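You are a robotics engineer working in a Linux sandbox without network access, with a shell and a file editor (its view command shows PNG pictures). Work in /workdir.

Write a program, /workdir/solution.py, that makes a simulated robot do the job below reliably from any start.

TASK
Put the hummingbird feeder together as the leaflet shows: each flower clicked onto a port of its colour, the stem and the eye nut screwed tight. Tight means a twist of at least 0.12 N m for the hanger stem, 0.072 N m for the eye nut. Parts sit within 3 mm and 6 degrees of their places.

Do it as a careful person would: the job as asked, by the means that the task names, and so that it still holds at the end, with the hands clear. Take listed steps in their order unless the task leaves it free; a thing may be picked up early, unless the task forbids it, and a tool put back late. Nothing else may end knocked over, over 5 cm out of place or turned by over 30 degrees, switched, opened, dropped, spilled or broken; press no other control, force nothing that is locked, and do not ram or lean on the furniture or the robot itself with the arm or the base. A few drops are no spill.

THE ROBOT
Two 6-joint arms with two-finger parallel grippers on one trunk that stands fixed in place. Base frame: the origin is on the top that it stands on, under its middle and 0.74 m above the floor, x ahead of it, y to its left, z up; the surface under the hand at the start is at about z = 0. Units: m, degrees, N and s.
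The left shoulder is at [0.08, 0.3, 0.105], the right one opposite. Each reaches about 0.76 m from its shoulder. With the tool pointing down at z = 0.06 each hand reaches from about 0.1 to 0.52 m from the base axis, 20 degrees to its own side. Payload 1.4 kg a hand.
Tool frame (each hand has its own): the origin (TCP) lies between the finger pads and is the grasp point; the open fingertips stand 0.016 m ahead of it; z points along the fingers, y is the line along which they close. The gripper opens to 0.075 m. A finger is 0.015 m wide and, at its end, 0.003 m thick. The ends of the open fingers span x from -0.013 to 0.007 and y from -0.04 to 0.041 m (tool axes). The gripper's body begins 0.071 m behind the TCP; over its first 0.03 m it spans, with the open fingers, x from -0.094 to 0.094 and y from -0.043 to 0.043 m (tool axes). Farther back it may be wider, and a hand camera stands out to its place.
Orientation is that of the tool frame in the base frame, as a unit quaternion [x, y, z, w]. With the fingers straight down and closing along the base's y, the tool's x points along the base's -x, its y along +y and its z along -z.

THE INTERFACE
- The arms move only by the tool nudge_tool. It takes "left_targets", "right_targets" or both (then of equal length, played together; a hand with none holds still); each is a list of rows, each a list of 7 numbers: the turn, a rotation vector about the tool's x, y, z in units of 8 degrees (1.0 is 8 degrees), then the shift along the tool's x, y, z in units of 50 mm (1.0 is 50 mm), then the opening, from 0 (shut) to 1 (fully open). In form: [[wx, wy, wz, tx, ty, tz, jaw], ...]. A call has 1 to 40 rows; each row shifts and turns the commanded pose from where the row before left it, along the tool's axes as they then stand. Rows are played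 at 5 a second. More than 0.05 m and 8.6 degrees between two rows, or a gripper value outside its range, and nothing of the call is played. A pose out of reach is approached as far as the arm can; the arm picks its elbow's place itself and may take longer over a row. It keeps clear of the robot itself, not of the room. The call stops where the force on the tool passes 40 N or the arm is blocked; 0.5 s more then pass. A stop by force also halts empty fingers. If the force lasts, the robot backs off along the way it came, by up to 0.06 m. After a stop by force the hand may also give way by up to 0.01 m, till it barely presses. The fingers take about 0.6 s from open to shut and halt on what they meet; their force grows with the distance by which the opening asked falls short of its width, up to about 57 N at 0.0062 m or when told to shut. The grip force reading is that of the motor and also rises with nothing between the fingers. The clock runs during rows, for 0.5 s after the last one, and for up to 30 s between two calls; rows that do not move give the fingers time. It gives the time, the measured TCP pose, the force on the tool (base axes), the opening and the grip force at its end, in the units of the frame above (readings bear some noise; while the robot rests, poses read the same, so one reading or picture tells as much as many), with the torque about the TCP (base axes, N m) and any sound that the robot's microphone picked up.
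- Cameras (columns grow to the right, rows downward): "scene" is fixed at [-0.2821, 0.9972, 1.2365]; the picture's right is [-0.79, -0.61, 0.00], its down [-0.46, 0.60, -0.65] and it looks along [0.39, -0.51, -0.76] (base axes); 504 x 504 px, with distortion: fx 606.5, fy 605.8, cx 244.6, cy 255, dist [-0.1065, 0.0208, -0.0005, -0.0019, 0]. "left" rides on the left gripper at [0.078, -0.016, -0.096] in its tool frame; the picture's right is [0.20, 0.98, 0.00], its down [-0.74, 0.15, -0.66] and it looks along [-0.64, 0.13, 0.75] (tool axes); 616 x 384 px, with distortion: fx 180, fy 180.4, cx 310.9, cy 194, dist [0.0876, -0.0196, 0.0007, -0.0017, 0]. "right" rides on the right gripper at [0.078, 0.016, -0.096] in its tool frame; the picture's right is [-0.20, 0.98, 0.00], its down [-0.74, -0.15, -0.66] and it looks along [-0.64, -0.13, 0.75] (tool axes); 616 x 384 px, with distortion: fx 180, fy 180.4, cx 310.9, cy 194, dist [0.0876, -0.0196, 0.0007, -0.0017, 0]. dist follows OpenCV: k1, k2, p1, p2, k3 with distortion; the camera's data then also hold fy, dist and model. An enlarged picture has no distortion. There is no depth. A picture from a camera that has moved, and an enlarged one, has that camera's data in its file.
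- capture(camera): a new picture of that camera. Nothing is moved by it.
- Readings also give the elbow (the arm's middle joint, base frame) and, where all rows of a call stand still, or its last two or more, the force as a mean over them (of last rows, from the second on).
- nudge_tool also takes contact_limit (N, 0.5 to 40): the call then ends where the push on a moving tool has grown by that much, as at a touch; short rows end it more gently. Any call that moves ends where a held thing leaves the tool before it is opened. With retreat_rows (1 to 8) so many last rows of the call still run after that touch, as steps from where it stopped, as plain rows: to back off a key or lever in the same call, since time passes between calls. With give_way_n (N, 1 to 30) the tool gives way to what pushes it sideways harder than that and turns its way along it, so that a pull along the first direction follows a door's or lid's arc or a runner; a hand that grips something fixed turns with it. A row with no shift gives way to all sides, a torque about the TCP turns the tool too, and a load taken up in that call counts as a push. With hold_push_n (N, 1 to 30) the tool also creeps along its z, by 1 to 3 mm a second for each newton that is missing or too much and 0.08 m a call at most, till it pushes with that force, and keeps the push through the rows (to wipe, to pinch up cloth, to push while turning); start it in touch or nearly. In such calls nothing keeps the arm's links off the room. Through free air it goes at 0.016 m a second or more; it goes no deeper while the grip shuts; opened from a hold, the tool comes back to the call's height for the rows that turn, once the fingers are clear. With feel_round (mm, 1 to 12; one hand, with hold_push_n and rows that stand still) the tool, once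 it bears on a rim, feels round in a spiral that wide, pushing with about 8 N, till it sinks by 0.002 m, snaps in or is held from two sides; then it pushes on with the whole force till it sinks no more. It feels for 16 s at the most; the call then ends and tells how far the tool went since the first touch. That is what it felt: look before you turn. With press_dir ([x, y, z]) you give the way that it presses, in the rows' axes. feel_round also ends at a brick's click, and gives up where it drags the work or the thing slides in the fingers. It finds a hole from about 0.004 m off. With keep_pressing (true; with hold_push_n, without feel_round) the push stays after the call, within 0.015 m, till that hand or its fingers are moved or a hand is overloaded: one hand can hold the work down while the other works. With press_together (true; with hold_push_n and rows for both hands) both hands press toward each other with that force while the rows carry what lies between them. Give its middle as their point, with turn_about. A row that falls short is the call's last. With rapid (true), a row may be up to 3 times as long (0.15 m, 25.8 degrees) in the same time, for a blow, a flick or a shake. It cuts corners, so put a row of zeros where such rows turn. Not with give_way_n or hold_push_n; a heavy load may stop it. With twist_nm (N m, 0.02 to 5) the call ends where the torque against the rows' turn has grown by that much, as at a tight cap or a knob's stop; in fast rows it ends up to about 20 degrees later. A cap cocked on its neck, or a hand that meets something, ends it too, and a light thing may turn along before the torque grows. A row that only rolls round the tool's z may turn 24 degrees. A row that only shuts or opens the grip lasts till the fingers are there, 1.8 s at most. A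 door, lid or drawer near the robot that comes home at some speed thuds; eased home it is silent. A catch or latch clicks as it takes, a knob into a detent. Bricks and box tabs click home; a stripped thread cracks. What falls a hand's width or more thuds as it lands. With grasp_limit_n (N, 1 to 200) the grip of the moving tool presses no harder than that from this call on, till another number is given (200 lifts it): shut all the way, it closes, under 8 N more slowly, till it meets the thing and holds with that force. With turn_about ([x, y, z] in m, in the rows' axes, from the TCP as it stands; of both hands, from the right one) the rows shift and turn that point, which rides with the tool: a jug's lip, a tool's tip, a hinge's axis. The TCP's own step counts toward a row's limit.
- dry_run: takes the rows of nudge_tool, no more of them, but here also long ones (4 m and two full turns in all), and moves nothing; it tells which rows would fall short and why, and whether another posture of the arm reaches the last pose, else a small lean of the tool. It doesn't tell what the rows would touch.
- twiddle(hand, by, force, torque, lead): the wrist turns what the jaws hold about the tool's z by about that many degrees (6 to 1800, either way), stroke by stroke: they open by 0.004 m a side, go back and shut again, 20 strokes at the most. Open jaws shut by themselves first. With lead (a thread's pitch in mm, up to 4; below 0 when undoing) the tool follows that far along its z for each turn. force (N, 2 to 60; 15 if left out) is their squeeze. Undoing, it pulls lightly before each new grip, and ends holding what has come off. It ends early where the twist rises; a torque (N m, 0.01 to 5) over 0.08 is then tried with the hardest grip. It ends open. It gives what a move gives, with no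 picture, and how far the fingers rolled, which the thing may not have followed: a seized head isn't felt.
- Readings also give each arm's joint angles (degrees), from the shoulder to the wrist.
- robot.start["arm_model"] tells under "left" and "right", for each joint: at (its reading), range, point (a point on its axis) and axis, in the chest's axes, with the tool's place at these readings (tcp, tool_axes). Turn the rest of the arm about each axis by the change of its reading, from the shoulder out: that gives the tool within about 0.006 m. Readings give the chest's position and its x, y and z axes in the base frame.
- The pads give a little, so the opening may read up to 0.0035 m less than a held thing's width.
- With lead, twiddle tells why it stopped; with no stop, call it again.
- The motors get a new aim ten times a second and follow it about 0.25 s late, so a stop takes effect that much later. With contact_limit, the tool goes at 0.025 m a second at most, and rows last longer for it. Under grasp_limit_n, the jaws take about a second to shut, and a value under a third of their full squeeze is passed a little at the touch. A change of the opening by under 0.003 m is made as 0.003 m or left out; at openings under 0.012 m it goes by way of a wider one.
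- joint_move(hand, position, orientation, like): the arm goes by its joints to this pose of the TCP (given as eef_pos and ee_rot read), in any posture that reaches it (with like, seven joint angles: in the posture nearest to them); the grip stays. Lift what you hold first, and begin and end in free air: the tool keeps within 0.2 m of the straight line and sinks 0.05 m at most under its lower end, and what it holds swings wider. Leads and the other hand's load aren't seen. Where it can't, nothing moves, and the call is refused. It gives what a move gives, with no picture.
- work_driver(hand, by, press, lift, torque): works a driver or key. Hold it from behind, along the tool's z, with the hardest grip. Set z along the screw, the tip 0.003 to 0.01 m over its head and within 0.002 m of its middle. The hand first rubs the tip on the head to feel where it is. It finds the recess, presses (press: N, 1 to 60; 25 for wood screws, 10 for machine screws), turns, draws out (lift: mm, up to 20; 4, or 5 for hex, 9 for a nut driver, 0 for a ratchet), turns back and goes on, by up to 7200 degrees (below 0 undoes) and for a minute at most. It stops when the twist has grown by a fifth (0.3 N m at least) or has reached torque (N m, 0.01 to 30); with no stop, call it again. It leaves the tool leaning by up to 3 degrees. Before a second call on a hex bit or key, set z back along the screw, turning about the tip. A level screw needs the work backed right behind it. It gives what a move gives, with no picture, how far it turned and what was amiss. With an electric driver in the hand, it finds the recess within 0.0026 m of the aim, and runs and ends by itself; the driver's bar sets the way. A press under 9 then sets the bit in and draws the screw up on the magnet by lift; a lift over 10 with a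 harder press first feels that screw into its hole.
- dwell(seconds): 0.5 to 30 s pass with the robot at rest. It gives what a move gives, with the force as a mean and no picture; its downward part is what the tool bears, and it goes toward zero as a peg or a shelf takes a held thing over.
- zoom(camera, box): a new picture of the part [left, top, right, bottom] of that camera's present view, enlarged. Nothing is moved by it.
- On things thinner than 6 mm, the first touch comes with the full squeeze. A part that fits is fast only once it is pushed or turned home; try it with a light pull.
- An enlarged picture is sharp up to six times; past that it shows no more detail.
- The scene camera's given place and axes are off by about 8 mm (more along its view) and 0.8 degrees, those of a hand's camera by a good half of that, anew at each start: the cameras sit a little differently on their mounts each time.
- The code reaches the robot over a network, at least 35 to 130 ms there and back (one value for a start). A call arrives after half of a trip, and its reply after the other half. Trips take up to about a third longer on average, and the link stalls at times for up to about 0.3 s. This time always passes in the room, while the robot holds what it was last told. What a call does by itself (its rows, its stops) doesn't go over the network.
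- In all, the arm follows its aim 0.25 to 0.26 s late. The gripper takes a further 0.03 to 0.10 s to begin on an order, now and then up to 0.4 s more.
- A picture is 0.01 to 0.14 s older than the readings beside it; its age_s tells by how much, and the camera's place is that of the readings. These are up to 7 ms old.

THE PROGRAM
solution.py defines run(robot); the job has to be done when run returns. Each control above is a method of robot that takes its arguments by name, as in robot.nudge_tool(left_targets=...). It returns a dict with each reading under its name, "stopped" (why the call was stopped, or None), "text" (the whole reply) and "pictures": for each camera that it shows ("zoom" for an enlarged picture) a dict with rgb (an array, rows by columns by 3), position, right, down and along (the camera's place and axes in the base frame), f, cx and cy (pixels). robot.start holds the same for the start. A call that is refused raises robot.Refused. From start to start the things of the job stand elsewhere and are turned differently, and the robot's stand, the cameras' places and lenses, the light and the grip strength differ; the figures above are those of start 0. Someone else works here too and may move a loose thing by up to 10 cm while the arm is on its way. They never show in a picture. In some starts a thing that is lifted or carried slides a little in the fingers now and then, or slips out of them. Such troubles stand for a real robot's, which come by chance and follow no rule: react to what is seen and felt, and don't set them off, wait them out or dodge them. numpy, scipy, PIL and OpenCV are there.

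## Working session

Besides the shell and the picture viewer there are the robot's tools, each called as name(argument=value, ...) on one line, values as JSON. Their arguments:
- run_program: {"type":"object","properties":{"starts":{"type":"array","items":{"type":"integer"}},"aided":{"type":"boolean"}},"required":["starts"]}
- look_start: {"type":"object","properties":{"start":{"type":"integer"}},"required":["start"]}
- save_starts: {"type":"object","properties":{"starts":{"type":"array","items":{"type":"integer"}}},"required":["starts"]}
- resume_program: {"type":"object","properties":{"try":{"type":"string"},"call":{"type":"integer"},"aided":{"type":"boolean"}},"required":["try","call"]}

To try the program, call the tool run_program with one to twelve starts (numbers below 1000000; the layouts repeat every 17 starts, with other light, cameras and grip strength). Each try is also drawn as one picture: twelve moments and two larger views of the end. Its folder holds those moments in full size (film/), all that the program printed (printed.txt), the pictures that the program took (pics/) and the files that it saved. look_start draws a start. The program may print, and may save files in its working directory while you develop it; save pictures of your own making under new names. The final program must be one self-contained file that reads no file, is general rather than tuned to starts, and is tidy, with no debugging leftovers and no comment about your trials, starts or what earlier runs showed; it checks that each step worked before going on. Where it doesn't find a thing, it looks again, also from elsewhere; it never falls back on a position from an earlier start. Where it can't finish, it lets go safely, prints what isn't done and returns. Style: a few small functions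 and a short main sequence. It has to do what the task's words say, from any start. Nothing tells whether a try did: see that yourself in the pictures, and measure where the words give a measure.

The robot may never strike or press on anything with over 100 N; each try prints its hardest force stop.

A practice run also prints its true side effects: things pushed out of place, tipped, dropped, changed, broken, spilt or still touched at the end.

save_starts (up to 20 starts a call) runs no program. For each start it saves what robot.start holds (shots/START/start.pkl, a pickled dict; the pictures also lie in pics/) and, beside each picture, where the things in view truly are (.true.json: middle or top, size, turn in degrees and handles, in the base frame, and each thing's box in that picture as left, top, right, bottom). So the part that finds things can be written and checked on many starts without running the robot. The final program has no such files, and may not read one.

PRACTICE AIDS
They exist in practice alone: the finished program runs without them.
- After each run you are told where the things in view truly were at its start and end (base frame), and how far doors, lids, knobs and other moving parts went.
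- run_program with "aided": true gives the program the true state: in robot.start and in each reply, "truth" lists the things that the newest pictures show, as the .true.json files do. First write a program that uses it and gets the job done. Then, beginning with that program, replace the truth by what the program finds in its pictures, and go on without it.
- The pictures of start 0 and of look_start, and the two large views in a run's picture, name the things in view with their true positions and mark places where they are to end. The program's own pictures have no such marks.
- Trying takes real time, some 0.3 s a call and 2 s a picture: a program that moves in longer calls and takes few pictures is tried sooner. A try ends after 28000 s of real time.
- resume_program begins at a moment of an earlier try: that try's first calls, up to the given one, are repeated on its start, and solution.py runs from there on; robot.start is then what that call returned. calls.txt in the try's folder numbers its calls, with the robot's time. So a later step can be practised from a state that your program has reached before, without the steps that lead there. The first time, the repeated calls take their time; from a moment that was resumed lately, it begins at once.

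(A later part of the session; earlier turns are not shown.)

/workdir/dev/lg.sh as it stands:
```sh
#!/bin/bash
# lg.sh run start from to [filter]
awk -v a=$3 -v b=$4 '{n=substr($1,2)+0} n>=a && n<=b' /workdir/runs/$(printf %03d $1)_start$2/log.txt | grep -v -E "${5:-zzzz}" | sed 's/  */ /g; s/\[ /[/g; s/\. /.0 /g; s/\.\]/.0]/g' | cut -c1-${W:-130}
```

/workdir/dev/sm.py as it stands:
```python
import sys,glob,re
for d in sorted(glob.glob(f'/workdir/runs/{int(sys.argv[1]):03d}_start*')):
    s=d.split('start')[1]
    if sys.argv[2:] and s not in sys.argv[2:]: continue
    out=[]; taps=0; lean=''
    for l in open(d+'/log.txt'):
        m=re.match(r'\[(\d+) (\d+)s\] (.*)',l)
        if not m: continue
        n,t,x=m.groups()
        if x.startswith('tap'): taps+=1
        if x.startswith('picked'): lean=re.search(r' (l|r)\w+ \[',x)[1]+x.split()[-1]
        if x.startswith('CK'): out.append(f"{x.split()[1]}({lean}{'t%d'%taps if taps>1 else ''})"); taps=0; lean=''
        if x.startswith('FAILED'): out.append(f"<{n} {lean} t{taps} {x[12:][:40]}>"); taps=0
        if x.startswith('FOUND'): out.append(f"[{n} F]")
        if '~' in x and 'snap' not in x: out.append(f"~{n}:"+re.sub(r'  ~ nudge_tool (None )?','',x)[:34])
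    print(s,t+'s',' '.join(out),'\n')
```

run_program(starts=[85,86,87,91,92,93,94,97,98,99,100,116])

```text
start 85: the program ran to its end; ended at 985 s after 801 calls; force stops 0; side effects: none; picture: runs/029_start85/film.png
truly, at the start (base frame, m): nectar basin middle [0.288, 0.194, 0.042], turned -93.0 degrees; perch ring middle [0.297, 0.489, 0.006], turned -83.0 degrees; feeder cover middle [0.279, -0.076, 0.011], turned -96.0 degrees; sealing ring middle [0.01, 0.469, 0.004], turned -52.0 degrees; rain guard middle [0.457, 0.111, 0.014], turned -86.0 degrees; ant moat middle [0.441, -0.027, 0.013], turned -74.0 degrees; yellow feeding flower middle [0.575, -0.065, 0.006], turned 72.0 degrees; yellow feeding flower middle [0.327, -0.225, 0.006], turned -50.0 degrees; white feeding flower middle [0.155, 0.148, 0.006], turned -115.0 degrees; yellow feeding flower middle [0.457, -0.183, 0.006], turned 39.0 degrees; white feeding flower middle [0.069, 0.102, 0.006], turned -110.0 degrees; hanger stem middle [0.295, 0.66, 0.061], turned -90.0 degrees; eye nut middle [0.425, 0.733, 0.013], turned 108.0 degrees; leaflet middle [0.614, 0.452, 0.133], turned -85.0 degrees; notched upright middle [0.365, -0.715, 0.043], turned -82.0 degrees
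truly, at the end (base frame, m): nectar basin middle [0.256, 0.021, 0.042], turned -102.0 degrees; perch ring middle [0.255, 0.022, 0.036], turned -142.0 degrees; feeder cover middle [0.257, 0.022, 0.053], turned -64.0 degrees; rain guard middle [0.256, 0.022, 0.142], turned -148.0 degrees; ant moat middle [0.257, 0.022, 0.169], turned -78.0 degrees; yellow feeding flower middle [0.26, 0.075, 0.054], turned 137.0 degrees; white feeding flower middle [0.254, -0.031, 0.054], turned 5.0 degrees; yellow feeding flower middle [0.209, -0.001, 0.054], turned -28.0 degrees; white feeding flower middle [0.213, 0.051, 0.054], turned -138.0 degrees; eye nut middle [0.256, 0.021, 0.202], turned -54.0 degrees; green treat drum middle [0.255, -0.725, 0.019], turned -83.0 degrees; notched upright middle [0.365, -0.715, 0.043], turned -82.0 degrees; treat cup middle [0.135, -0.77, 0.018], turned -90.0 degrees; notched upright middle [0.365, -0.79, 0.043], turned -96.0 degrees; leaflet middle [0.614, 0.452, 0.133], turned -85.0 degrees; purple treat drum middle [0.255, -0.85, 0.019], turned -95.0 degrees
last CK 17 fails 1 real 2316 cpu 76 rss 196

start 86: the program ran to its end; ended at 1201 s after 931 calls; force stops 0; side effects: none; picture: runs/029_start86/film.png
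truly, at the start (base frame, m): nectar basin middle [0.258, -0.185, 0.042], turned 174.0 degrees; perch ring middle [0.245, 0.098, 0.006], turned 172.0 degrees; feeder cover middle [0.123, -0.473, 0.011], turned -96.0 degrees; sealing ring middle [0.307, 0.342, 0.004], turned 32.0 degrees; rain guard middle [0.455, -0.381, 0.014], turned -57.0 degrees; ant moat middle [0.183, -0.672, 0.013], turned -84.0 degrees; yellow feeding flower middle [0.319, -0.56, 0.006], turned 1.0 degrees; white feeding flower middle [0.34, -0.649, 0.006], turned -96.0 degrees; yellow feeding flower middle [0.293, -0.474, 0.006], turned -79.0 degrees; white feeding flower middle [0.406, -0.65, 0.006], turned -8.0 degrees; yellow feeding flower middle [0.499, -0.606, 0.006], turned 159.0 degrees; white feeding flower middle [0.136, -0.337, 0.006], turned -126.0 degrees; hanger stem middle [0.333, 0.266, 0.061], turned -93.0 degrees; eye nut middle [0.419, 0.038, 0.013], turned -1.0 degrees; leaflet middle [0.585, 0.007, 0.133], turned -101.0 degrees
truly, at the end (base frame, m): nectar basin middle [0.247, 0.028, 0.042], turned 159.0 degrees; perch ring middle [0.246, 0.029, 0.036], turned 156.0 degrees; feeder cover middle [0.246, 0.028, 0.053], turned -4.0 degrees; sealing ring middle [0.246, 0.029, 0.068], turned -64.0 degrees; rain guard middle [0.247, 0.029, 0.142], turned 6.0 degrees; ant moat middle [0.246, 0.029, 0.169], turned 44.0 degrees; yellow feeding flower middle [0.243, -0.025, 0.054], turned 45.0 degrees; white feeding flower middle [0.249, 0.081, 0.054], turned -19.0 degrees; yellow feeding flower middle [0.202, 0.057, 0.054], turned -28.0 degrees; white feeding flower middle [0.29, -0.001, 0.054], turned 45.0 degrees; white feeding flower middle [0.199, 0.004, 0.054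], turned 40.0 degrees; hanger stem middle [0.247, 0.028, 0.132], turned 138.0 degrees; eye nut middle [0.247, 0.028, 0.202], turned -115.0 degrees
last CK 17 fails 1 real 2806 cpu 51 rss 167

start 87: the program ran to its end; ended at 781 s after 553 calls; force stops 0; side effects: none; picture: runs/029_start87/film.png
truly, at the start (base frame, m): nectar basin middle [0.274, 0.04, 0.042], turned -68.0 degrees; perch ring middle [0.303, 0.274, 0.006], turned 89.0 degrees; feeder cover middle [0.278, -0.187, 0.011], turned 91.0 degrees; sealing ring middle [0.144, 0.43, 0.004], turned -49.0 degrees; rain guard middle [0.551, -0.089, 0.014], turned -136.0 degrees; ant moat middle [0.412, -0.296, 0.013], turned -16.0 degrees; yellow feeding flower middle [0.435, -0.421, 0.006], turned -79.0 degrees; white feeding flower middle [0.151, -0.265, 0.006], turned 47.0 degrees; yellow feeding flower middle [0.212, -0.308, 0.006], turned -4.0 degrees; white feeding flower middle [0.537, -0.29, 0.006], turned -71.0 degrees; yellow feeding flower middle [0.221, -0.372, 0.006], turned -177.0 degrees; white feeding flower middle [0.101, -0.061, 0.006], turned 81.0 degrees; hanger stem middle [0.308, 0.418, 0.061], turned -119.0 degrees; eye nut middle [0.231, 0.486, 0.013], turned 149.0 degrees; leaflet middle [0.574, 0.27, 0.133], turned -100.0 degrees
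truly, at the end (base frame, m): nectar basin middle [0.274, 0.04, 0.042], turned -68.0 degrees; perch ring middle [0.32, 0.217, 0.021], turned 75.0 degrees; feeder cover middle [0.278, -0.187, 0.011], turned 91.0 degrees; sealing ring middle [0.144, 0.43, 0.004], turned -49.0 degrees; rain guard middle [0.551, -0.089, 0.014], turned -136.0 degrees; yellow feeding flower middle [0.435, -0.421, 0.006], turned -79.0 degrees; white feeding flower middle [0.151, -0.265, 0.006], turned 47.0 degrees; yellow feeding flower middle [0.212, -0.308, 0.006], turned -4.0 degrees; white feeding flower middle [0.537, -0.29, 0.006], turned -71.0 degrees; yellow feeding flower middle [0.221, -0.372, 0.006], turned -177.0 degrees; white feeding flower middle [0.101, -0.061, 0.006], turned 81.0 degrees; hanger stem middle [0.308, 0.418, 0.061], turned -119.0 degrees; eye nut middle [0.231, 0.486, 0.013], turned 149.0 degrees; green treat drum middle [0.255, -0.925, 0.019], turned -83.0 degrees; treat cup middle [0.135, -0.97, 0.018], turned -90.0 degrees; leaflet middle [0.574, 0.27, 0.133], turned -100.0 degrees
olution.py", line 1641, in g
    r = f(*a, **k)
  File "solution.py", line 970, in search
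    raise Failed("the %s cannot be found" % part.kind.name)
<run_path>.Failed: the perch ring cannot be found

last CK 0 fails 7 real 1054 cpu 78 rss 168

start 91: the program ran to its end; ended at 1087 s after 864 calls; force stops 0; side effects: none; picture: runs/029_start91/film.png
truly, at the start (base frame, m): nectar basin middle [0.243, -0.113, 0.042], turned -169.0 degrees; perch ring middle [0.305, 0.149, 0.006], turned -169.0 degrees; feeder cover middle [0.224, -0.349, 0.011], turned -103.0 degrees; sealing ring middle [0.07, 0.049, 0.004], turned -76.0 degrees; rain guard middle [0.422, -0.28, 0.014], turned -91.0 degrees; ant moat middle [0.556, -0.466, 0.013], turned 136.0 degrees; yellow feeding flower middle [0.208, -0.51, 0.006], turned -169.0 degrees; white feeding flower middle [0.354, -0.42, 0.006], turned 2.0 degrees; yellow feeding flower middle [0.239, -0.604, 0.006], turned -29.0 degrees; white feeding flower middle [0.423, -0.433, 0.006], turned -144.0 degrees; yellow feeding flower middle [0.596, -0.221, 0.006], turned -34.0 degrees; white feeding flower middle [0.438, -0.085, 0.006], turned -121.0 degrees; hanger stem middle [0.342, 0.315, 0.061], turned -96.0 degrees; leaflet middle [0.626, 0.071, 0.133], turned -88.0 degrees
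truly, at the end (base frame, m): nectar basin middle [0.241, 0.021, 0.042], turned -152.0 degrees; perch ring middle [0.242, 0.021, 0.036], turned 164.0 degrees; feeder cover middle [0.24, 0.02, 0.053], turned -19.0 degrees; rain guard middle [0.241, 0.021, 0.142], turned -36.0 degrees; ant moat middle [0.24, 0.021, 0.169], turned -154.0 degrees; yellow feeding flower middle [0.206, 0.06, 0.054], turned -127.0 degrees; white feeding flower middle [0.188, 0.01, 0.054], turned 89.0 degrees; white feeding flower middle [0.275, -0.02, 0.054], turned 6.0 degrees; yellow feeding flower middle [0.223, -0.03, 0.054], turned -23.0 degrees; hanger stem middle [0.241, 0.021, 0.132], turned 165.0 degrees; eye nut middle [0.241, 0.021, 0.202], turned 34.0 degrees
last CK 17 fails 2 real 2583 cpu 53 rss 166

start 92: the program ran to its end; ended at 1049 s after 910 calls; force stops 0; side effects: none; picture: runs/029_start92/film.png
truly, at the start (base frame, m): nectar basin middle [0.175, -0.111, 0.042], turned -91.0 degrees; perch ring middle [0.29, 0.176, 0.006], turned 2.0 degrees; feeder cover middle [0.269, -0.325, 0.011], turned 97.0 degrees; sealing ring middle [0.146, 0.215, 0.004], turned 148.0 degrees; rain guard middle [0.445, -0.234, 0.014], turned -96.0 degrees; ant moat middle [0.547, -0.392, 0.013], turned -11.0 degrees; yellow feeding flower middle [0.112, -0.536, 0.006], turned -24.0 degrees; white feeding flower middle [0.122, -0.394, 0.006], turned -13.0 degrees; yellow feeding flower middle [0.232, -0.509, 0.006], turned -81.0 degrees; white feeding flower middle [0.56, -0.227, 0.006], turned 47.0 degrees; yellow feeding flower middle [0.339, -0.508, 0.006], turned 154.0 degrees; white feeding flower middle [0.405, -0.462, 0.006], turned -52.0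 degrees; hanger stem middle [0.248, 0.346, 0.061], turned -122.0 degrees; eye nut middle [0.125, 0.116, 0.013], turned -149.0 degrees; leaflet middle [0.584, 0.073, 0.133], turned -99.0 degrees
truly, at the end (base frame, m): nectar basin middle [0.25, 0.002, 0.042], turned -137.0 degrees; perch ring middle [0.25, 0.002, 0.036], turned -65.0 degrees; feeder cover middle [0.249, 0.001, 0.053], turned 152.0 degrees; rain guard middle [0.251, 0.002, 0.142], turned -77.0 degrees; ant moat middle [0.25, 0.001, 0.169], turned 47.0 degrees; yellow feeding flower middle [0.196, -0.001, 0.054], turned -12.0 degrees; white feeding flower middle [0.221, 0.046, 0.054], turned 60.0 degrees; white feeding flower middle [0.302, 0.003, 0.054], turned -92.0 degrees; eye nut middle [0.25, 0.002, 0.202], turned -132.0 degrees
last CK 17 fails 1 real 2646 cpu 83 rss 195

start 93: the program ran to its end; ended at 1164 s after 956 calls; force stops 0; side effects: none; picture: runs/029_start93/film.png
truly, at the start (base frame, m): nectar basin middle [0.324, 0.216, 0.042], turned -106.0 degrees; perch ring middle [0.206, 0.494, 0.006], turned -4.0 degrees; feeder cover middle [0.204, -0.026, 0.011], turned 130.0 degrees; sealing ring middle [0.282, 0.725, 0.004], turned 33.0 degrees; rain guard middle [0.591, 0.073, 0.014], turned -134.0 degrees; ant moat middle [0.337, -0.304, 0.013], turned -46.0 degrees; yellow feeding flower middle [0.553, -0.189, 0.006], turned 82.0 degrees; white feeding flower middle [0.404, 0.032, 0.006], turned 149.0 degrees; yellow feeding flower middle [0.164, -0.178, 0.006], turned 5.0 degrees; yellow feeding flower middle [0.55, -0.043, 0.006], turned 83.0 degrees; white feeding flower middle [0.478, -0.061, 0.006], turned -112.0 degrees; hanger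 stem middle [0.391, 0.586, 0.061], turned -53.0 degrees; eye nut middle [0.343, 0.682, 0.013], turned -147.0 degrees; leaflet middle [0.624, 0.444, 0.133], turned -89.0 degrees; notched upright middle [0.365, -0.715, 0.043], turned -82.0 degrees
truly, at the end (base frame, m): nectar basin middle [0.25, 0.031, 0.042], turned 168.0 degrees; perch ring middle [0.25, 0.032, 0.036], turned -162.0 degrees; feeder cover middle [0.249, 0.031, 0.053], turned 101.0 degrees; rain guard middle [0.251, 0.031, 0.142], turned 137.0 degrees; ant moat middle [0.25, 0.032, 0.169], turned -21.0 degrees; yellow feeding flower middle [0.301, 0.041, 0.054], turned 81.0 degrees; white feeding flower middle [0.197, 0.021, 0.054], turned 54.0 degrees; yellow feeding flower middle [0.214, 0.071, 0.054], turned 10.0 degrees; white feeding flower middle [0.266, 0.081, 0.054], turned -71.0 degrees; yellow feeding flower middle [0.232, -0.019, 0.054], turned 61.0 degrees; white feeding flower middle [0.284, -0.009, 0.054], turned -136.0 degrees; hanger stem middle [0.25, 0.031, 0.132], turned 128.0 degrees; eye nut middle [0.25, 0.031, 0.202], turned -67.0 degrees; green treat drum middle [0.255, -0.725, 0.019], turned -83.0 degrees; notched upright middle [0.365, -0.715, 0.043], turned -82.0 degrees; treat cup middle [0.135, -0.77, 0.018], turned -90.0 degrees
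last CK 17 fails 1 real 2774 cpu 84 rss 195

start 94: the program ran to its end; ended at 946 s after 704 calls; force stops 0; side effects: none; picture: runs/029_start94/film.png
truly, at the start (base frame, m): nectar basin middle [0.304, -0.192, 0.042], turned -92.0 degrees; perch ring middle [0.26, 0.026, 0.006], turned 83.0 degrees; feeder cover middle [0.294, -0.401, 0.011], turned -76.0 degrees; sealing ring middle [0.176, 0.238, 0.004], turned 22.0 degrees; rain guard middle [0.524, -0.335, 0.014], turned 99.0 degrees; ant moat middle [0.469, -0.53, 0.013], turned 43.0 degrees; yellow feeding flower middle [0.129, -0.469, 0.006], turned -29.0 degrees; white feeding flower middle [0.315, -0.61, 0.006], turned -117.0 degrees; yellow feeding flower middle [0.394, -0.613, 0.006], turned 153.0 degrees; white feeding flower middle [0.027, -0.61, 0.006], turned 121.0 degrees; yellow feeding flower middle [0.303, -0.542, 0.006], turned -93.0 degrees; white feeding flower middle [0.122, -0.619, 0.006], turned 170.0 degrees; hanger stem middle [0.487, 0.229, 0.061], turned -56.0 degrees; eye nut middle [0.277, 0.287, 0.013], turned -5.0 degrees; leaflet middle [0.63, 0.039, 0.133], turned -87.0 degrees
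truly, at the end (base frame, m): nectar basin middle [0.217, 0.019, 0.042], turned -39.0 degrees; perch ring middle [0.216, 0.019, 0.036], turned 100.0 degrees; feeder cover middle [0.216, 0.02, 0.053], turned 23.0 degrees; rain guard middle [0.218, 0.02, 0.142], turned 121.0 degrees; ant moat middle [0.216, 0.019, 0.169], turned 137.0 degrees; yellow feeding flower middle [0.163, 0.026, 0.054], turned 60.0 degrees; white feeding flower middle [0.269, 0.013, 0.054], turned -44.0 degrees; yellow feeding flower middle [0.237, -0.029, 0.054], turned -12.0 degrees; white feeding flower middle [0.184, -0.023, 0.054], turned -104.0 degrees; hanger stem middle [0.217, 0.019, 0.132], turned -174.0 degrees; eye nut middle [0.217, 0.019, 0.202], turned -16.0 degrees
last CK 17 fails 0 real 2283 cpu 40 rss 167

start 97: the program ran to its end; ended at 1244 s after 917 calls; force stops 0; side effects: none; picture: runs/029_start97/film.png
truly, at the start (base frame, m): nectar basin middle [0.255, -0.001, 0.042], turned -175.0 degrees; perch ring middle [0.317, 0.245, 0.006], turned 171.0 degrees; feeder cover middle [0.259, -0.203, 0.011], turned -173.0 degrees; sealing ring middle [0.272, 0.476, 0.004], turned -14.0 degrees; rain guard middle [0.462, -0.134, 0.014], turned -155.0 degrees; ant moat middle [0.266, -0.405, 0.013], turned -117.0 degrees; yellow feeding flower middle [0.166, -0.403, 0.006], turned 158.0 degrees; white feeding flower middle [0.176, -0.351, 0.006], turned 109.0 degrees; yellow feeding flower middle [0.463, -0.277, 0.006], turned 107.0 degrees; white feeding flower middle [0.536, -0.425, 0.006], turned 153.0 degrees; yellow feeding flower middle [0.571, -0.339, 0.006], turned -66.0 degrees; white feeding flower middle [0.388, -0.333, 0.006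], turned -42.0 degrees; hanger stem middle [0.254, 0.432, 0.061], turned -83.0 degrees; eye nut middle [0.172, 0.537, 0.013], turned -134.0 degrees; leaflet middle [0.599, 0.249, 0.133], turned -90.0 degrees
truly, at the end (base frame, m): nectar basin middle [0.255, -0.001, 0.042], turned -175.0 degrees; perch ring middle [0.254, 0.001, 0.036], turned 132.0 degrees; feeder cover middle [0.255, 0.0, 0.053], turned -105.0 degrees; sealing ring middle [0.256, 0.0, 0.068], turned -122.0 degrees; rain guard middle [0.462, -0.134, 0.014], turned -155.0 degrees; ant moat middle [0.266, -0.405, 0.013], turned -117.0 degrees; yellow feeding flower middle [0.204, 0.014, 0.054], turned -33.0 degrees; white feeding flower middle [0.307, -0.014, 0.054], turned -126.0 degrees; yellow feeding flower middle [0.269, -0.051, 0.054], turned 137.0 degrees; white feeding flower middle [0.242, 0.051, 0.054], turned -113.0 degrees; yellow feeding flower middle [0.293, 0.038, 0.054], turned -9.0 degrees; white feeding flower middle [0.218, -0.037, 0.054], turned 31.0 degrees; hanger stem middle [0.188, 0.061, 0.048], turned -125.0 degrees; eye nut middle [0.172, 0.537, 0.013], turned -134.0 degrees
lution.py", line 1641, in g
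    r = f(*a, **k)
  File "solution.py", line 970, in search
    raise Failed("the %s cannot be found" % part.kind.name)
<run_path>.Failed: the hanger stem cannot be found

last CK 10 fails 7 real 2101 cpu 130 rss 188

start 98: the program ran to its end; ended at 917 s after 725 calls; force stops 0; side effects: none; picture: runs/029_start98/film.png
truly, at the start (base frame, m): nectar basin middle [0.305, -0.193, 0.042], turned -100.0 degrees; perch ring middle [0.331, 0.079, 0.006], turned -85.0 degrees; feeder cover middle [0.331, -0.415, 0.011], turned 90.0 degrees; rain guard middle [0.577, -0.472, 0.014], turned -117.0 degrees; ant moat middle [0.298, -0.56, 0.013], turned -34.0 degrees; yellow feeding flower middle [0.168, -0.621, 0.006], turned 97.0 degrees; white feeding flower middle [0.415, -0.583, 0.006], turned -149.0 degrees; yellow feeding flower middle [0.245, -0.64, 0.006], turned 13.0 degrees; white feeding flower middle [0.178, -0.437, 0.006], turned -60.0 degrees; yellow feeding flower middle [0.019, -0.43, 0.006], turned 49.0 degrees; white feeding flower middle [0.535, -0.259, 0.006], turned 112.0 degrees; hanger stem middle [0.36, 0.244, 0.061], turned -67.0 degrees; eye nut middle [0.265, 0.258, 0.013], turned -80.0 degrees; leaflet middle [0.601, 0.017, 0.133], turned -96.0 degrees
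truly, at the end (base frame, m): nectar basin middle [0.252, 0.023, 0.042], turned 102.0 degrees; perch ring middle [0.254, 0.024, 0.036], turned 119.0 degrees; feeder cover middle [0.252, 0.024, 0.053], turned -21.0 degrees; rain guard middle [0.252, 0.024, 0.142], turned 67.0 degrees; ant moat middle [0.252, 0.023, 0.169], turned -164.0 degrees; yellow feeding flower middle [0.233, -0.026, 0.054], turned -41.0 degrees; white feeding flower middle [0.2, 0.015, 0.054], turned 63.0 degrees; yellow feeding flower middle [0.218, 0.065, 0.054], turned -112.0 degrees; white feeding flower middle [0.285, -0.018, 0.054], turned 175.0 degrees; yellow feeding flower middle [0.304, 0.032, 0.054], turned 20.0 degrees; white feeding flower middle [0.271, 0.073, 0.054], turned -60.0 degrees; hanger stem middle [0.252, 0.023, 0.132], turned -30.0 degrees; eye nut middle [0.252, 0.023, 0.202], turned -112.0 degrees
last CK 17 fails 0 real 2304 cpu 42 rss 166

start 99: the program ran to its end; ended at 981 s after 888 calls; force stops 0; side effects: none; picture: runs/029_start99/film.png
truly, at the start (base frame, m): nectar basin middle [0.238, 0.277, 0.042], turned 93.0 degrees; perch ring middle [0.284, 0.498, 0.006], turned -85.0 degrees; feeder cover middle [0.236, 0.03, 0.011], turned -125.0 degrees; sealing ring middle [0.283, 0.771, 0.004], turned -117.0 degrees; rain guard middle [0.52, 0.136, 0.014], turned 26.0 degrees; ant moat middle [0.249, -0.223, 0.013], turned 153.0 degrees; yellow feeding flower middle [0.279, -0.121, 0.006], turned -152.0 degrees; white feeding flower middle [0.137, -0.118, 0.006], turned -119.0 degrees; yellow feeding flower middle [0.161, -0.233, 0.006], turned 67.0 degrees; white feeding flower middle [0.385, 0.055, 0.006], turned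 -104.0 degrees; yellow feeding flower middle [0.027, -0.159, 0.006], turned -4.0 degrees; white feeding flower middle [-0.001, 0.082, 0.006], turned -77.0 degrees; hanger stem middle [0.251, 0.681, 0.061], turned -103.0 degrees; eye nut middle [0.029, 0.645, 0.013], turned 165.0 degrees; leaflet middle [0.54, 0.486, 0.133], turned -95.0 degrees; green treat drum middle [0.205, -0.675, 0.019], turned -83.0 degrees
truly, at the end (base frame, m): nectar basin middle [0.235, 0.03, 0.042], turned 2.0 degrees; perch ring middle [0.236, 0.031, 0.036], turned 139.0 degrees; feeder cover middle [0.236, 0.03, 0.053], turned -162.0 degrees; rain guard middle [0.236, 0.031, 0.142], turned -35.0 degrees; ant moat middle [0.235, 0.031, 0.169], turned -165.0 degrees; yellow feeding flower middle [0.2, -0.01, 0.054], turned -117.0 degrees; white feeding flower middle [0.184, 0.041, 0.054], turned -138.0 degrees; yellow feeding flower middle [0.22, 0.08, 0.054], turned 159.0 degrees; white feeding flower middle [0.272, 0.069, 0.054], turned 162.0 degrees; white feeding flower middle [0.252, -0.021, 0.054], turned -25.0 degrees; eye nut middle [0.235, 0.03, 0.202], turned -22.0 degrees; notched upright middle [0.315, -0.665, 0.043], turned -82.0 degrees; green treat drum middle [0.205, -0.675, 0.019], turned -83.0 degrees; notched upright middle [0.315, -0.74, 0.043], turned -96.0 degrees; treat cup middle [0.085, -0.72, 0.018], turned -90.0 degrees; leaflet middle [0.544, 0.486, 0.133], turned -94.0 degrees
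last CK 17 fails 2 real 2428 cpu 57 rss 166

start 100: the program ran to its end; ended at 955 s after 781 calls; force stops 0; side effects: none; picture: runs/029_start100/film.png
truly, at the start (base frame, m): nectar basin middle [0.23, -0.025, 0.042], turned -87.0 degrees; perch ring middle [0.317, 0.209, 0.006], turned -81.0 degrees; feeder cover middle [0.235, -0.25, 0.011], turned -70.0 degrees; sealing ring middle [0.333, 0.415, 0.004], turned -29.0 degrees; rain guard middle [0.4, -0.185, 0.014], turned -90.0 degrees; ant moat middle [0.205, -0.45, 0.013], turned 101.0 degrees; yellow feeding flower middle [0.4, -0.294, 0.006], turned 7.0 degrees; white feeding flower middle [0.37, -0.415, 0.006], turned -107.0 degrees; yellow feeding flower middle [0.384, -0.47, 0.006], turned 99.0 degrees; white feeding flower middle [0.031, -0.15, 0.006], turned -171.0 degrees; yellow feeding flower middle [0.268, -0.395, 0.006], turned -174.0 degrees; white feeding flower middle [0.033, -0.421, 0.006], turned -48.0 degrees; hanger stem middle [0.345, 0.367, 0.061], turned -64.0 degrees; eye nut middle [0.157, 0.255, 0.013], turned -6.0 degrees; leaflet middle [0.577, 0.059, 0.133], turned -91.0 degrees
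truly, at the end (base frame, m): nectar basin middle [0.241, 0.03, 0.042], turned -107.0 degrees; perch ring middle [0.241, 0.032, 0.036], turned -125.0 degrees; feeder cover middle [0.241, 0.031, 0.053], turned -66.0 degrees; sealing ring middle [0.241, 0.03, 0.068], turned -171.0 degrees; rain guard middle [0.241, 0.03, 0.142], turned -70.0 degrees; ant moat middle [0.242, 0.03, 0.169], turned -134.0 degrees; yellow feeding flower middle [0.192, 0.009, 0.054], turned 83.0 degrees; white feeding flower middle [0.235, -0.022, 0.054], turned -41.0 degrees; yellow feeding flower middle [0.246, 0.083, 0.054], turned -85.0 degrees; white feeding flower middle [0.198, 0.062, 0.054], turned 87.0 degrees; hanger stem middle [0.241, 0.03, 0.132], turned -176.0 degrees; eye nut middle [0.241, 0.03, 0.202], turned -16.0 degrees
last CK 17 fails 1 real 2397 cpu 46 rss 167

start 116: the program ran to its end; ended at 1049 s after 888 calls; force stops 0; side effects: none; picture: runs/029_start116/film.png
truly, at the start (base frame, m): nectar basin middle [0.238, 0.277, 0.042], turned 93.0 degrees; perch ring middle [0.284, 0.498, 0.006], turned -85.0 degrees; feeder cover middle [0.236, 0.03, 0.011], turned -125.0 degrees; sealing ring middle [0.283, 0.771, 0.004], turned -117.0 degrees; rain guard middle [0.52, 0.136, 0.014], turned 26.0 degrees; ant moat middle [0.249, -0.223, 0.013], turned 153.0 degrees; yellow feeding flower middle [0.279, -0.121, 0.006], turned -152.0 degrees; white feeding flower middle [0.137, -0.118, 0.006], turned -119.0 degrees; yellow feeding flower middle [0.161, -0.233, 0.006], turned 67.0 degrees; white feeding flower middle [0.385, 0.055, 0.006], turned -104.0 degrees; yellow feeding flower middle [0.027, -0.159, 0.006], turned -4.0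 degrees; white feeding flower middle [-0.001, 0.082, 0.006], turned -77.0 degrees; hanger stem middle [0.251, 0.681, 0.061], turned -103.0 degrees; eye nut middle [0.029, 0.645, 0.013], turned 165.0 degrees; leaflet middle [0.54, 0.486, 0.133], turned -95.0 degrees; notched upright middle [0.315, -0.665, 0.043], turned -82.0 degrees
truly, at the end (base frame, m): nectar basin middle [0.234, 0.036, 0.042], turned -2.0 degrees; perch ring middle [0.235, 0.035, 0.036], turned 134.0 degrees; feeder cover middle [0.234, 0.035, 0.053], turned -167.0 degrees; rain guard middle [0.234, 0.035, 0.142], turned -41.0 degrees; ant moat middle [0.234, 0.036, 0.169], turned -172.0 degrees; yellow feeding flower middle [0.195, -0.001, 0.054], turned -122.0 degrees; white feeding flower middle [0.183, 0.051, 0.054], turned -143.0 degrees; yellow feeding flower middle [0.222, 0.087, 0.054], turned 154.0 degrees; white feeding flower middle [0.273, 0.072, 0.054], turned 159.0 degrees; yellow feeding flower middle [0.285, 0.02, 0.054], turned 103.0 degrees; eye nut middle [0.234, 0.036, 0.202], turned -24.0 degrees; green treat drum middle [0.205, -0.675, 0.019], turned -83.0 degrees; notched upright middle [0.315, -0.665, 0.043], turned -82.0 degrees; notched upright middle [0.315, -0.74, 0.043], turned -96.0 degrees; treat cup middle [0.085, -0.72, 0.018], turned -90.0 degrees; leaflet middle [0.546, 0.485, 0.133], turned -94.0 degrees
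last CK 17 fails 0 real 2432 cpu 86 rss 195
```

```bash
cd /workdir/dev; python3 sm.py 29 | cut -c1-900
```

```text
100 955s 0() 1(l1) 2(r1) 3(l7) 4(r1) 5(r1) 6(r0) 7(r0) <238  t0 white flower is not as it was left> [241 F] 8(r1) 9(r16) 10(l0t2) 11(l15t2) 12() 13(r24t4) 14(r24) 15(l24) 16() 17() 

116 1049s 0() [72 F] 1(l0) 2(l0) 3(l0) 4(r1) 5(r1) ~277:left hand out of reach, approached 6(l1) 7(l1) 8(r0) 9(l16) 10(l16) 11(l16t3) 12() 13(l24t3) 14(r24) ~720:the left forearm leant on somethin 15(l26) 16() 17() 

85 985s 0() 1(l1) ~108:stopped in row 1 (left hand): the  <108 l1 t0 cover slipped out of the fingers> [113 F] 2(l6) 3(l1) 4(r0) 5(r1) 6(r1) 7(l1) 8(l0) 9(r1) 10(l0) 11(l16) 12() 13(l24t2) 14(r25) 15(l24) 16() 17() 

86 1201s 0() <40  t0 perch ring is not as it was left> [45 F] 1(r9) 2(r0t2) 3(r7) 4(r0) 5(r1) 6(r0) 7(r1) 8(r16) 9(r15t2) 10(l0) 11(l15) 12() 13(r32t9) 14(r23) 15(r23t2) 16() 17() 

87 781s 0() ~51:stopped in row 6 (left hand): the  <51 l1 t0 perch ring slipped out of the fingers> <133 l1 t0 perch ring cannot be found> <217 l1 t0 perch ring cannot be found> <301 l1 t0 perch ring cannot be found> <385 l1 t0 perch ring cannot be found> <469 l1 t0 perch ring cannot be found> <553 l1 t0 perch ring cannot be found> 

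91 1087s 0() 1(l1) 2(r0) 3(r7) 4(r0) 5(r1) 6(r9) 7(r17) 8(r0) 9(r0) ~361:right hand out of reach, approache ~362:right hand out of reach, approache ~363:right hand out of reach, approache <365  t0 sealing ring is in the way of the finger> 10(r8t2) 11(l7t6) 12() 13(r32t2) 14(r32) <687 l16 t0 lying nut is not as it was left> [696 F] 15(l16) 16() 17() 

92 1049s 0() 1(l0) ~121:stopped in row 5 (right hand): the <121  t0 cover slipped out of the fingers> [124 F] 2(r1) 3(r0) 4(r0) 5(r0) 6(r1) 7(r16t2) 8(r0) 9(r1) 10(l1) 11(l15t3) 12() 13(r24) 14(r24) 15(l24) 16() 17() 

93 1164s 0() 1(l1) <98  t0 cover is not as it was left> [103 F] 2(l8) 3(l0) 4(r0) 5(r1) 6(r16t2) 7(l8) ~348:left hand out of reach, approached 8(l0) 9(r16) 10(l17t5) 11(l15) 12() 13(l40t11) 14(r24) 15(l23t3) 16() 17() 

94 946s 0() 1(r1) 2(r0) 3(r0) 4(r0) 5(r0) 6(r16) 7(r1) 8(r0t2) 9(r0) 10(l1) 11(l16) 12() 13(r24) 14(r24) 15(l24) 16() 17() 

97 1244s 0() 1(l0) 2(r0) 3() 4(r1) 5(r0) 6(r16) 7(r1) 8(r1) 9(r16) 10(l2) <413 l15 t7 hanger stem is not as it was left> <497 l15 t0 hanger stem cannot be found> <581 l15 t0 hanger stem cannot be found> <665 l15 t0 hanger stem cannot be found> <749 l15 t0 hanger stem cannot be found> <833 l15 t0 hanger stem cannot be found> <917 l15 t0 hanger stem cannot be found> 

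98 917s 0() 1(r0) 2(r1) 3(r0) 4(r0) 5(r0) 6(r8t3) 7(r8) 8(r0) 9(r16) 10(r1) 11(l15) 12() 13(r32) 14(r24) 15(l23) 16() 17() 

99 981s 0() 1(l0) 2(l1) 3(l0) 4(r1) 5(r0) ~216:left hand out of reach, approached ~217:left hand out of reach, approached ~218:left hand out of reach, approached <220  t0 yellow flower is in the way of the finge> 6(l8) 7(l0) 8(r1) ~399:right hand out of reach, approache ~401:right hand out of reach, approache ~402:right hand out of reach, approache ~403:right hand out of reach, approache <405  t0 white flower is in the way of the finger> 9(l16) 10(l16t2) 11(l15) 12() 13(l24t2) 14(r23) ~721:the left forearm leant on somethin 15(l24) 16() 17() 
```

```bash
cd /workdir/dev; W=200 ./lg.sh 29 87 40 130 'creep' | head -40; echo; grep -n "slipped\|FAILED" ../runs/029_start97/log.txt | head -3
```

```text
[40 60s] look perch ring True [310.2 275.8 0.6] tilt [-0.1 -0.1]
[42 62s] look perch ring True [309.6 275.0 0.1] tilt [0.0 0.2]
[49 70s] held 0.94 width 4.1 [-4.8 100.4 15.4] tilt [-1.2 0.8]
[49 70s] picked perch ring left [309.6 275.0 ] lean 1
[51 72s] ~ nudge_tool stopped in row 6 (left hand): the held thing left the tool; the commanded pose is now the measured one stopped in row 6 (left hand): the held thing left the tool; the commanded p
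[51 72s] FAILED: the perch ring slipped out of the fingers
[53 74s] travel left [-50.0 0.0 0.0 -6.0 0.0 0.0] lean 11
[56 78s] travel left [-50.0 0.0 0.0 -6.0 0.0 -90.0] lean 9
[59 83s] travel left [-25.0 0.0 0.0 -6.0 0.0 90.0] lean 11
[62 85s] travel left [-50.0 0.0 0.0 -6.0 0.0 90.0] lean 11
[65 91s] travel left [-75.0 0.0 0.0 -6.0 0.0 -90.0] lean 9
[68 96s] travel left [45.0 -10.0 8.0 -10.0 0.0 0.0] lean 16
[70 101s] travel right [75.0 0.0 0.0 -6.0 0.0 90.0] lean 6
[73 107s] travel right [50.0 0.0 0.0 -6.0 0.0 -90.0] lean 6
[76 111s] travel right [-45.0 -10.0 8.0 -10.0 0.0 0.0] lean 12
[78 115s] travel left [-25.0 0.0 0.0 -6.0 0.0 -90.0] lean 10
[81 120s] travel left [45.0 -10.0 8.0 -10.0 0.0 0.0] lean 16
[83 123s] travel right [50.0 0.0 0.0 -6.0 0.0 0.0] lean 6
[86 127s] travel right [-45.0 -10.0 8.0 -10.0 0.0 0.0] lean 12
[88 129s] travel left [0.0 0.0 0.0 -6.0 0.0 90.0] lean 11
[91 132s] travel left [45.0 -10.0 8.0 -10.0 0.0 0.0] lean 17
[93 135s] travel right [25.0 0.0 0.0 -6.0 0.0 0.0] lean 6
[96 139s] travel right [0.0 0.0 0.0 -6.0 0.0 -90.0] lean 6
[99 142s] travel right [0.0 0.0 0.0 -6.0 0.0 0.0] lean 6
[102 145s] travel right [-45.0 -10.0 8.0 -10.0 0.0 0.0] lean 12
[104 149s] travel left [50.0 0.0 0.0 -6.0 0.0 90.0] lean 9
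[107 152s] travel left [45.0 -10.0 8.0 -10.0 0.0 0.0] lean 16
[109 154s] travel right [-25.0 0.0 0.0 -6.0 0.0 0.0] lean 6
[112 156s] travel right [-45.0 -10.0 8.0 -10.0 0.0 0.0] lean 13
[114 160s] travel left [75.0 0.0 0.0 -6.0 0.0 90.0] lean 9
[117 164s] travel left [45.0 -10.0 8.0 -10.0 0.0 0.0] lean 16
[119 167s] travel right [-25.0 0.0 0.0 -6.0 0.0 90.0] lean 6
[122 172s] travel right [-45.0 -10.0 8.0 -10.0 0.0 0.0] lean 12
[124 176s] travel left [100.0 0.0 0.0 -6.0 0.0 90.0] lean 9
[127 181s] travel left [45.0 -10.0 8.0 -10.0 0.0 0.0] lean 16
[129 184s] travel right [-50.0 0.0 0.0 -6.0 0.0 90.0] lean 6

348:[413 474s] FAILED: the hanger stem is not as it was left
381:[497 597s] FAILED: the hanger stem cannot be found
414:[581 725s] FAILED: the hanger stem cannot be found
```

```bash
cd /workdir/dev; W=170 ./lg.sh 29 97 318 414 'creep|look basin' | cut -c1-150
```

```text
[319 372s] look hanger stem True [248.0 434.4 0.2] tilt [-0.2 -0.5]
[323 376s] held 0.94 width 20.9 [19.5 0.3 74.1] tilt [-0.2 -0.4]
[323 376s] picked hanger stem left [248.0 434.4] lean 15
[325 381s] travel left [-56.0 16.0 -16.0 -14.0 -1.0 1.0] lean 14
[326 381s] held 0.95 width 20.9 [19.7 0.1 74.0 ] tilt [0.4 -0.8]
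[326 381s] bring left [-56.0 16.0 -15.0 -14.0 -1.0 1.0] lean 14 w 20.9
[329 384s] held 0.92 width 20.9 [19.6 0.1 74.0 ] tilt [-0.8 -0.1]
[331 385s] held 0.95 width 20.9 [19.7 0.3 74.0 ] tilt [-0.3 -0.3]
[336 391s] held 0.91 width 20.9 [19.5 0.3 74.1] tilt [-1.2 0.1]
[338 392s] held 0.91 width 20.9 [19.5 0.3 74.1] tilt [-0.5 0.1]
[343 398s] held 0.94 width 20.9 [19.6 0.4 74.0 ] tilt [-0.7 -0.4]
[345 399s] held 0.94 width 20.9 [19.5 0.4 74.2] tilt [-0.5 -0.0 ]
[347 402s] aligned [-0.4 0.0 15.3] tilt [-0.2 -0.0 ] F [-0.9, -0.2, -0.2]
[348 404s] tap [0.6 -0.0 13.0 ] tilt [-0.5 -0.0 ] F [2.1, -2.6, 9.6]
[349 405s] rest 0.5
[352 407s] held 0.90 width 20.9 [21.6 0.2 73.3] tilt [0.2 -1.2]
[354 409s] held 0.95 width 20.9 [21.6 0.2 73.3] tilt [0.4 -0.9]
[356 412s] aligned [-0.9 0.3 13.6] tilt [0.8 -0.1] F [-0.5, -0.9, 3.4]
[357 413s] tap [-1.0 0.0 13.3] tilt [0.5 0.2] F [0.5, -1.5, 8.0]
[358 414s] rest 0.3
[361 417s] held 0.86 width 20.9 [21.5 0.2 73.5] tilt [-0.8 -0.2]
[363 418s] held 0.89 width 20.9 [21.5 0.2 73.3] tilt [-0.6 0.3]
[368 424s] held 0.87 width 20.9 [21.6 0.3 73.4] tilt [-0.7 -0.6]
[370 426s] held 0.89 width 20.9 [21.6 0.2 73.3] tilt [-0.6 0.4]
[372 428s] aligned [1.6 -0.2 13.8] tilt [-0.2 0.1] F [0.7, -1.1, 1.2]
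[373 430s] tap [1.8 0.3 9.7] tilt [-0.1 0.1] F [-0.8, 0.1, 1.2]
[374 431s] rest -3.3
[377 434s] held 0.85 width 20.9 [21.6 0.3 73.5] tilt [-1.0 -0.0]
[379 435s] held 0.89 width 20.9 [21.5 0.3 73.4] tilt [-0.6 0.2]
[381 438s] aligned [-0.5 -0.9 15.2] tilt [0.0 -0.1] F [-0.4, -0.4, 1.0]
[382 440s] tap [1.9 -1.3 13.1] tilt [-0.5 0.3] F [0.7, -1.3, 8.4]
[383 441s] rest 0.0
[386 444s] held 0.94 width 20.9 [24.3 0.3 72.5] tilt [0.4 -2.0 ]
[388 445s] held 0.92 width 20.9 [24.3 0.3 72.3] tilt [0.5 -1.2]
[390 448s] aligned [-0.7 0.7 14.0 ] tilt [1.0 0.0] F [-0.5, -1.4, 0.7]
[391 449s] tap [7.2 1.1 13.3] tilt [-0.6 0.1] F [2.1, -2.9, 7.7]
[392 451s] rest 0.3
[395 454s] held 0.90 width 20.9 [33.1 -0.1 67.3] tilt [3.0 -5.6]
[397 455s] held 0.80 width 20.9 [32.8 -0.0 68.1] tilt [2.8 -3.8]
[399 458s] aligned [-2.5 0.0 16.3] tilt [5.0 -0.0] F [0.4, -0.6, 1.0]
[400 460s] tap [8.4 -0.4 13.5] tilt [2.9 -0.0 ] F [2.5, -2.3, 7.6]
[401 461s] rest 0.4
[404 464s] held 0.51 width 20.9 [30.1 1.9 72.4] tilt [-0.7 -1.5]
[406 465s] held 0.56 width 20.9 [29.4 2.1 75.3] tilt [0.4 -1.4]
[408 468s] aligned [1.5 -0.2 14.3] tilt [2.3 0.1] F [-0.2, 0.0, 0.5]
[409 470s] tap [2.4 -0.5 6.7] tilt [2.3 0.2] F [-0.1, -0.6, 0.5]
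[410 471s] slid [1.5 -0.2 -0.8] tilt [0.5 0.1] F [2.0, -3.4, 0.9]
[413 474s] look hanger stem False [252.1 2.6 76.2] tilt [-0.0 0.3]
[413 474s] FAILED: the hanger stem is not as it was left
```

```bash
cd /workdir/dev; W=420 ./lg.sh 29 116 700 730 'creep|look basin' | head -24; W=420 ./lg.sh 29 99 716 723 'creep|look basin'
```

```text
[701 810s] look lying nut True [30.3 639.0 1.3] tilt [-0.3 -1.0 ]
[707 816s] held 0.96 width 25.0 [-5.2 0.4 18.7] tilt [-0.3 -0.3]
[707 816s] picked lying nut left [30.3 639.0 ] lean 0
[709 821s] travel left [-0.0 13.0 18.0 -29.0 1.0 2.0] lean 0
[713 825s] look lying nut True [337.9 300.6 0.5] tilt [-0.8 -2.1]
[713 825s] put down
[714 825s] grasp left [-0.0 29.0 8.0 -20.0 2.0 4.0] 1 l15:6.0
[716 827s] travel left [-0.0 26.0 2.0 -12.0 2.0 4.0] lean 15
[717 827s] look lying nut True [336.3 301.9 1.5] tilt [-0.7 -1.6]
[719 829s] look lying nut True [336.1 301.1 0.9] tilt [-0.5 -2.0 ]
[720 830s] ~ nudge_tool None the left forearm leant on something, up to 6 N
[725 836s] held 0.95 width 24.7 [-10.5 3.1 15.3] tilt [-1.1 -10.3]
[725 836s] picked lying nut left [336.1 301.1] lean 16
[727 839s] travel left [9.0 -23.0 57.0 -70.0 -16.0 -8.0] lean 39
[717 761s] travel left [-1.0 26.0 2.0 -12.0 2.0 4.0] lean 15
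[718 761s] look lying nut True [335.1 299.4 1.6] tilt [-0.6 -1.6]
[720 763s] look lying nut True [335.3 300.3 1.5] tilt [-0.3 -1.8]
[721 764s] ~ nudge_tool None the left forearm leant on something, up to 6 N
```

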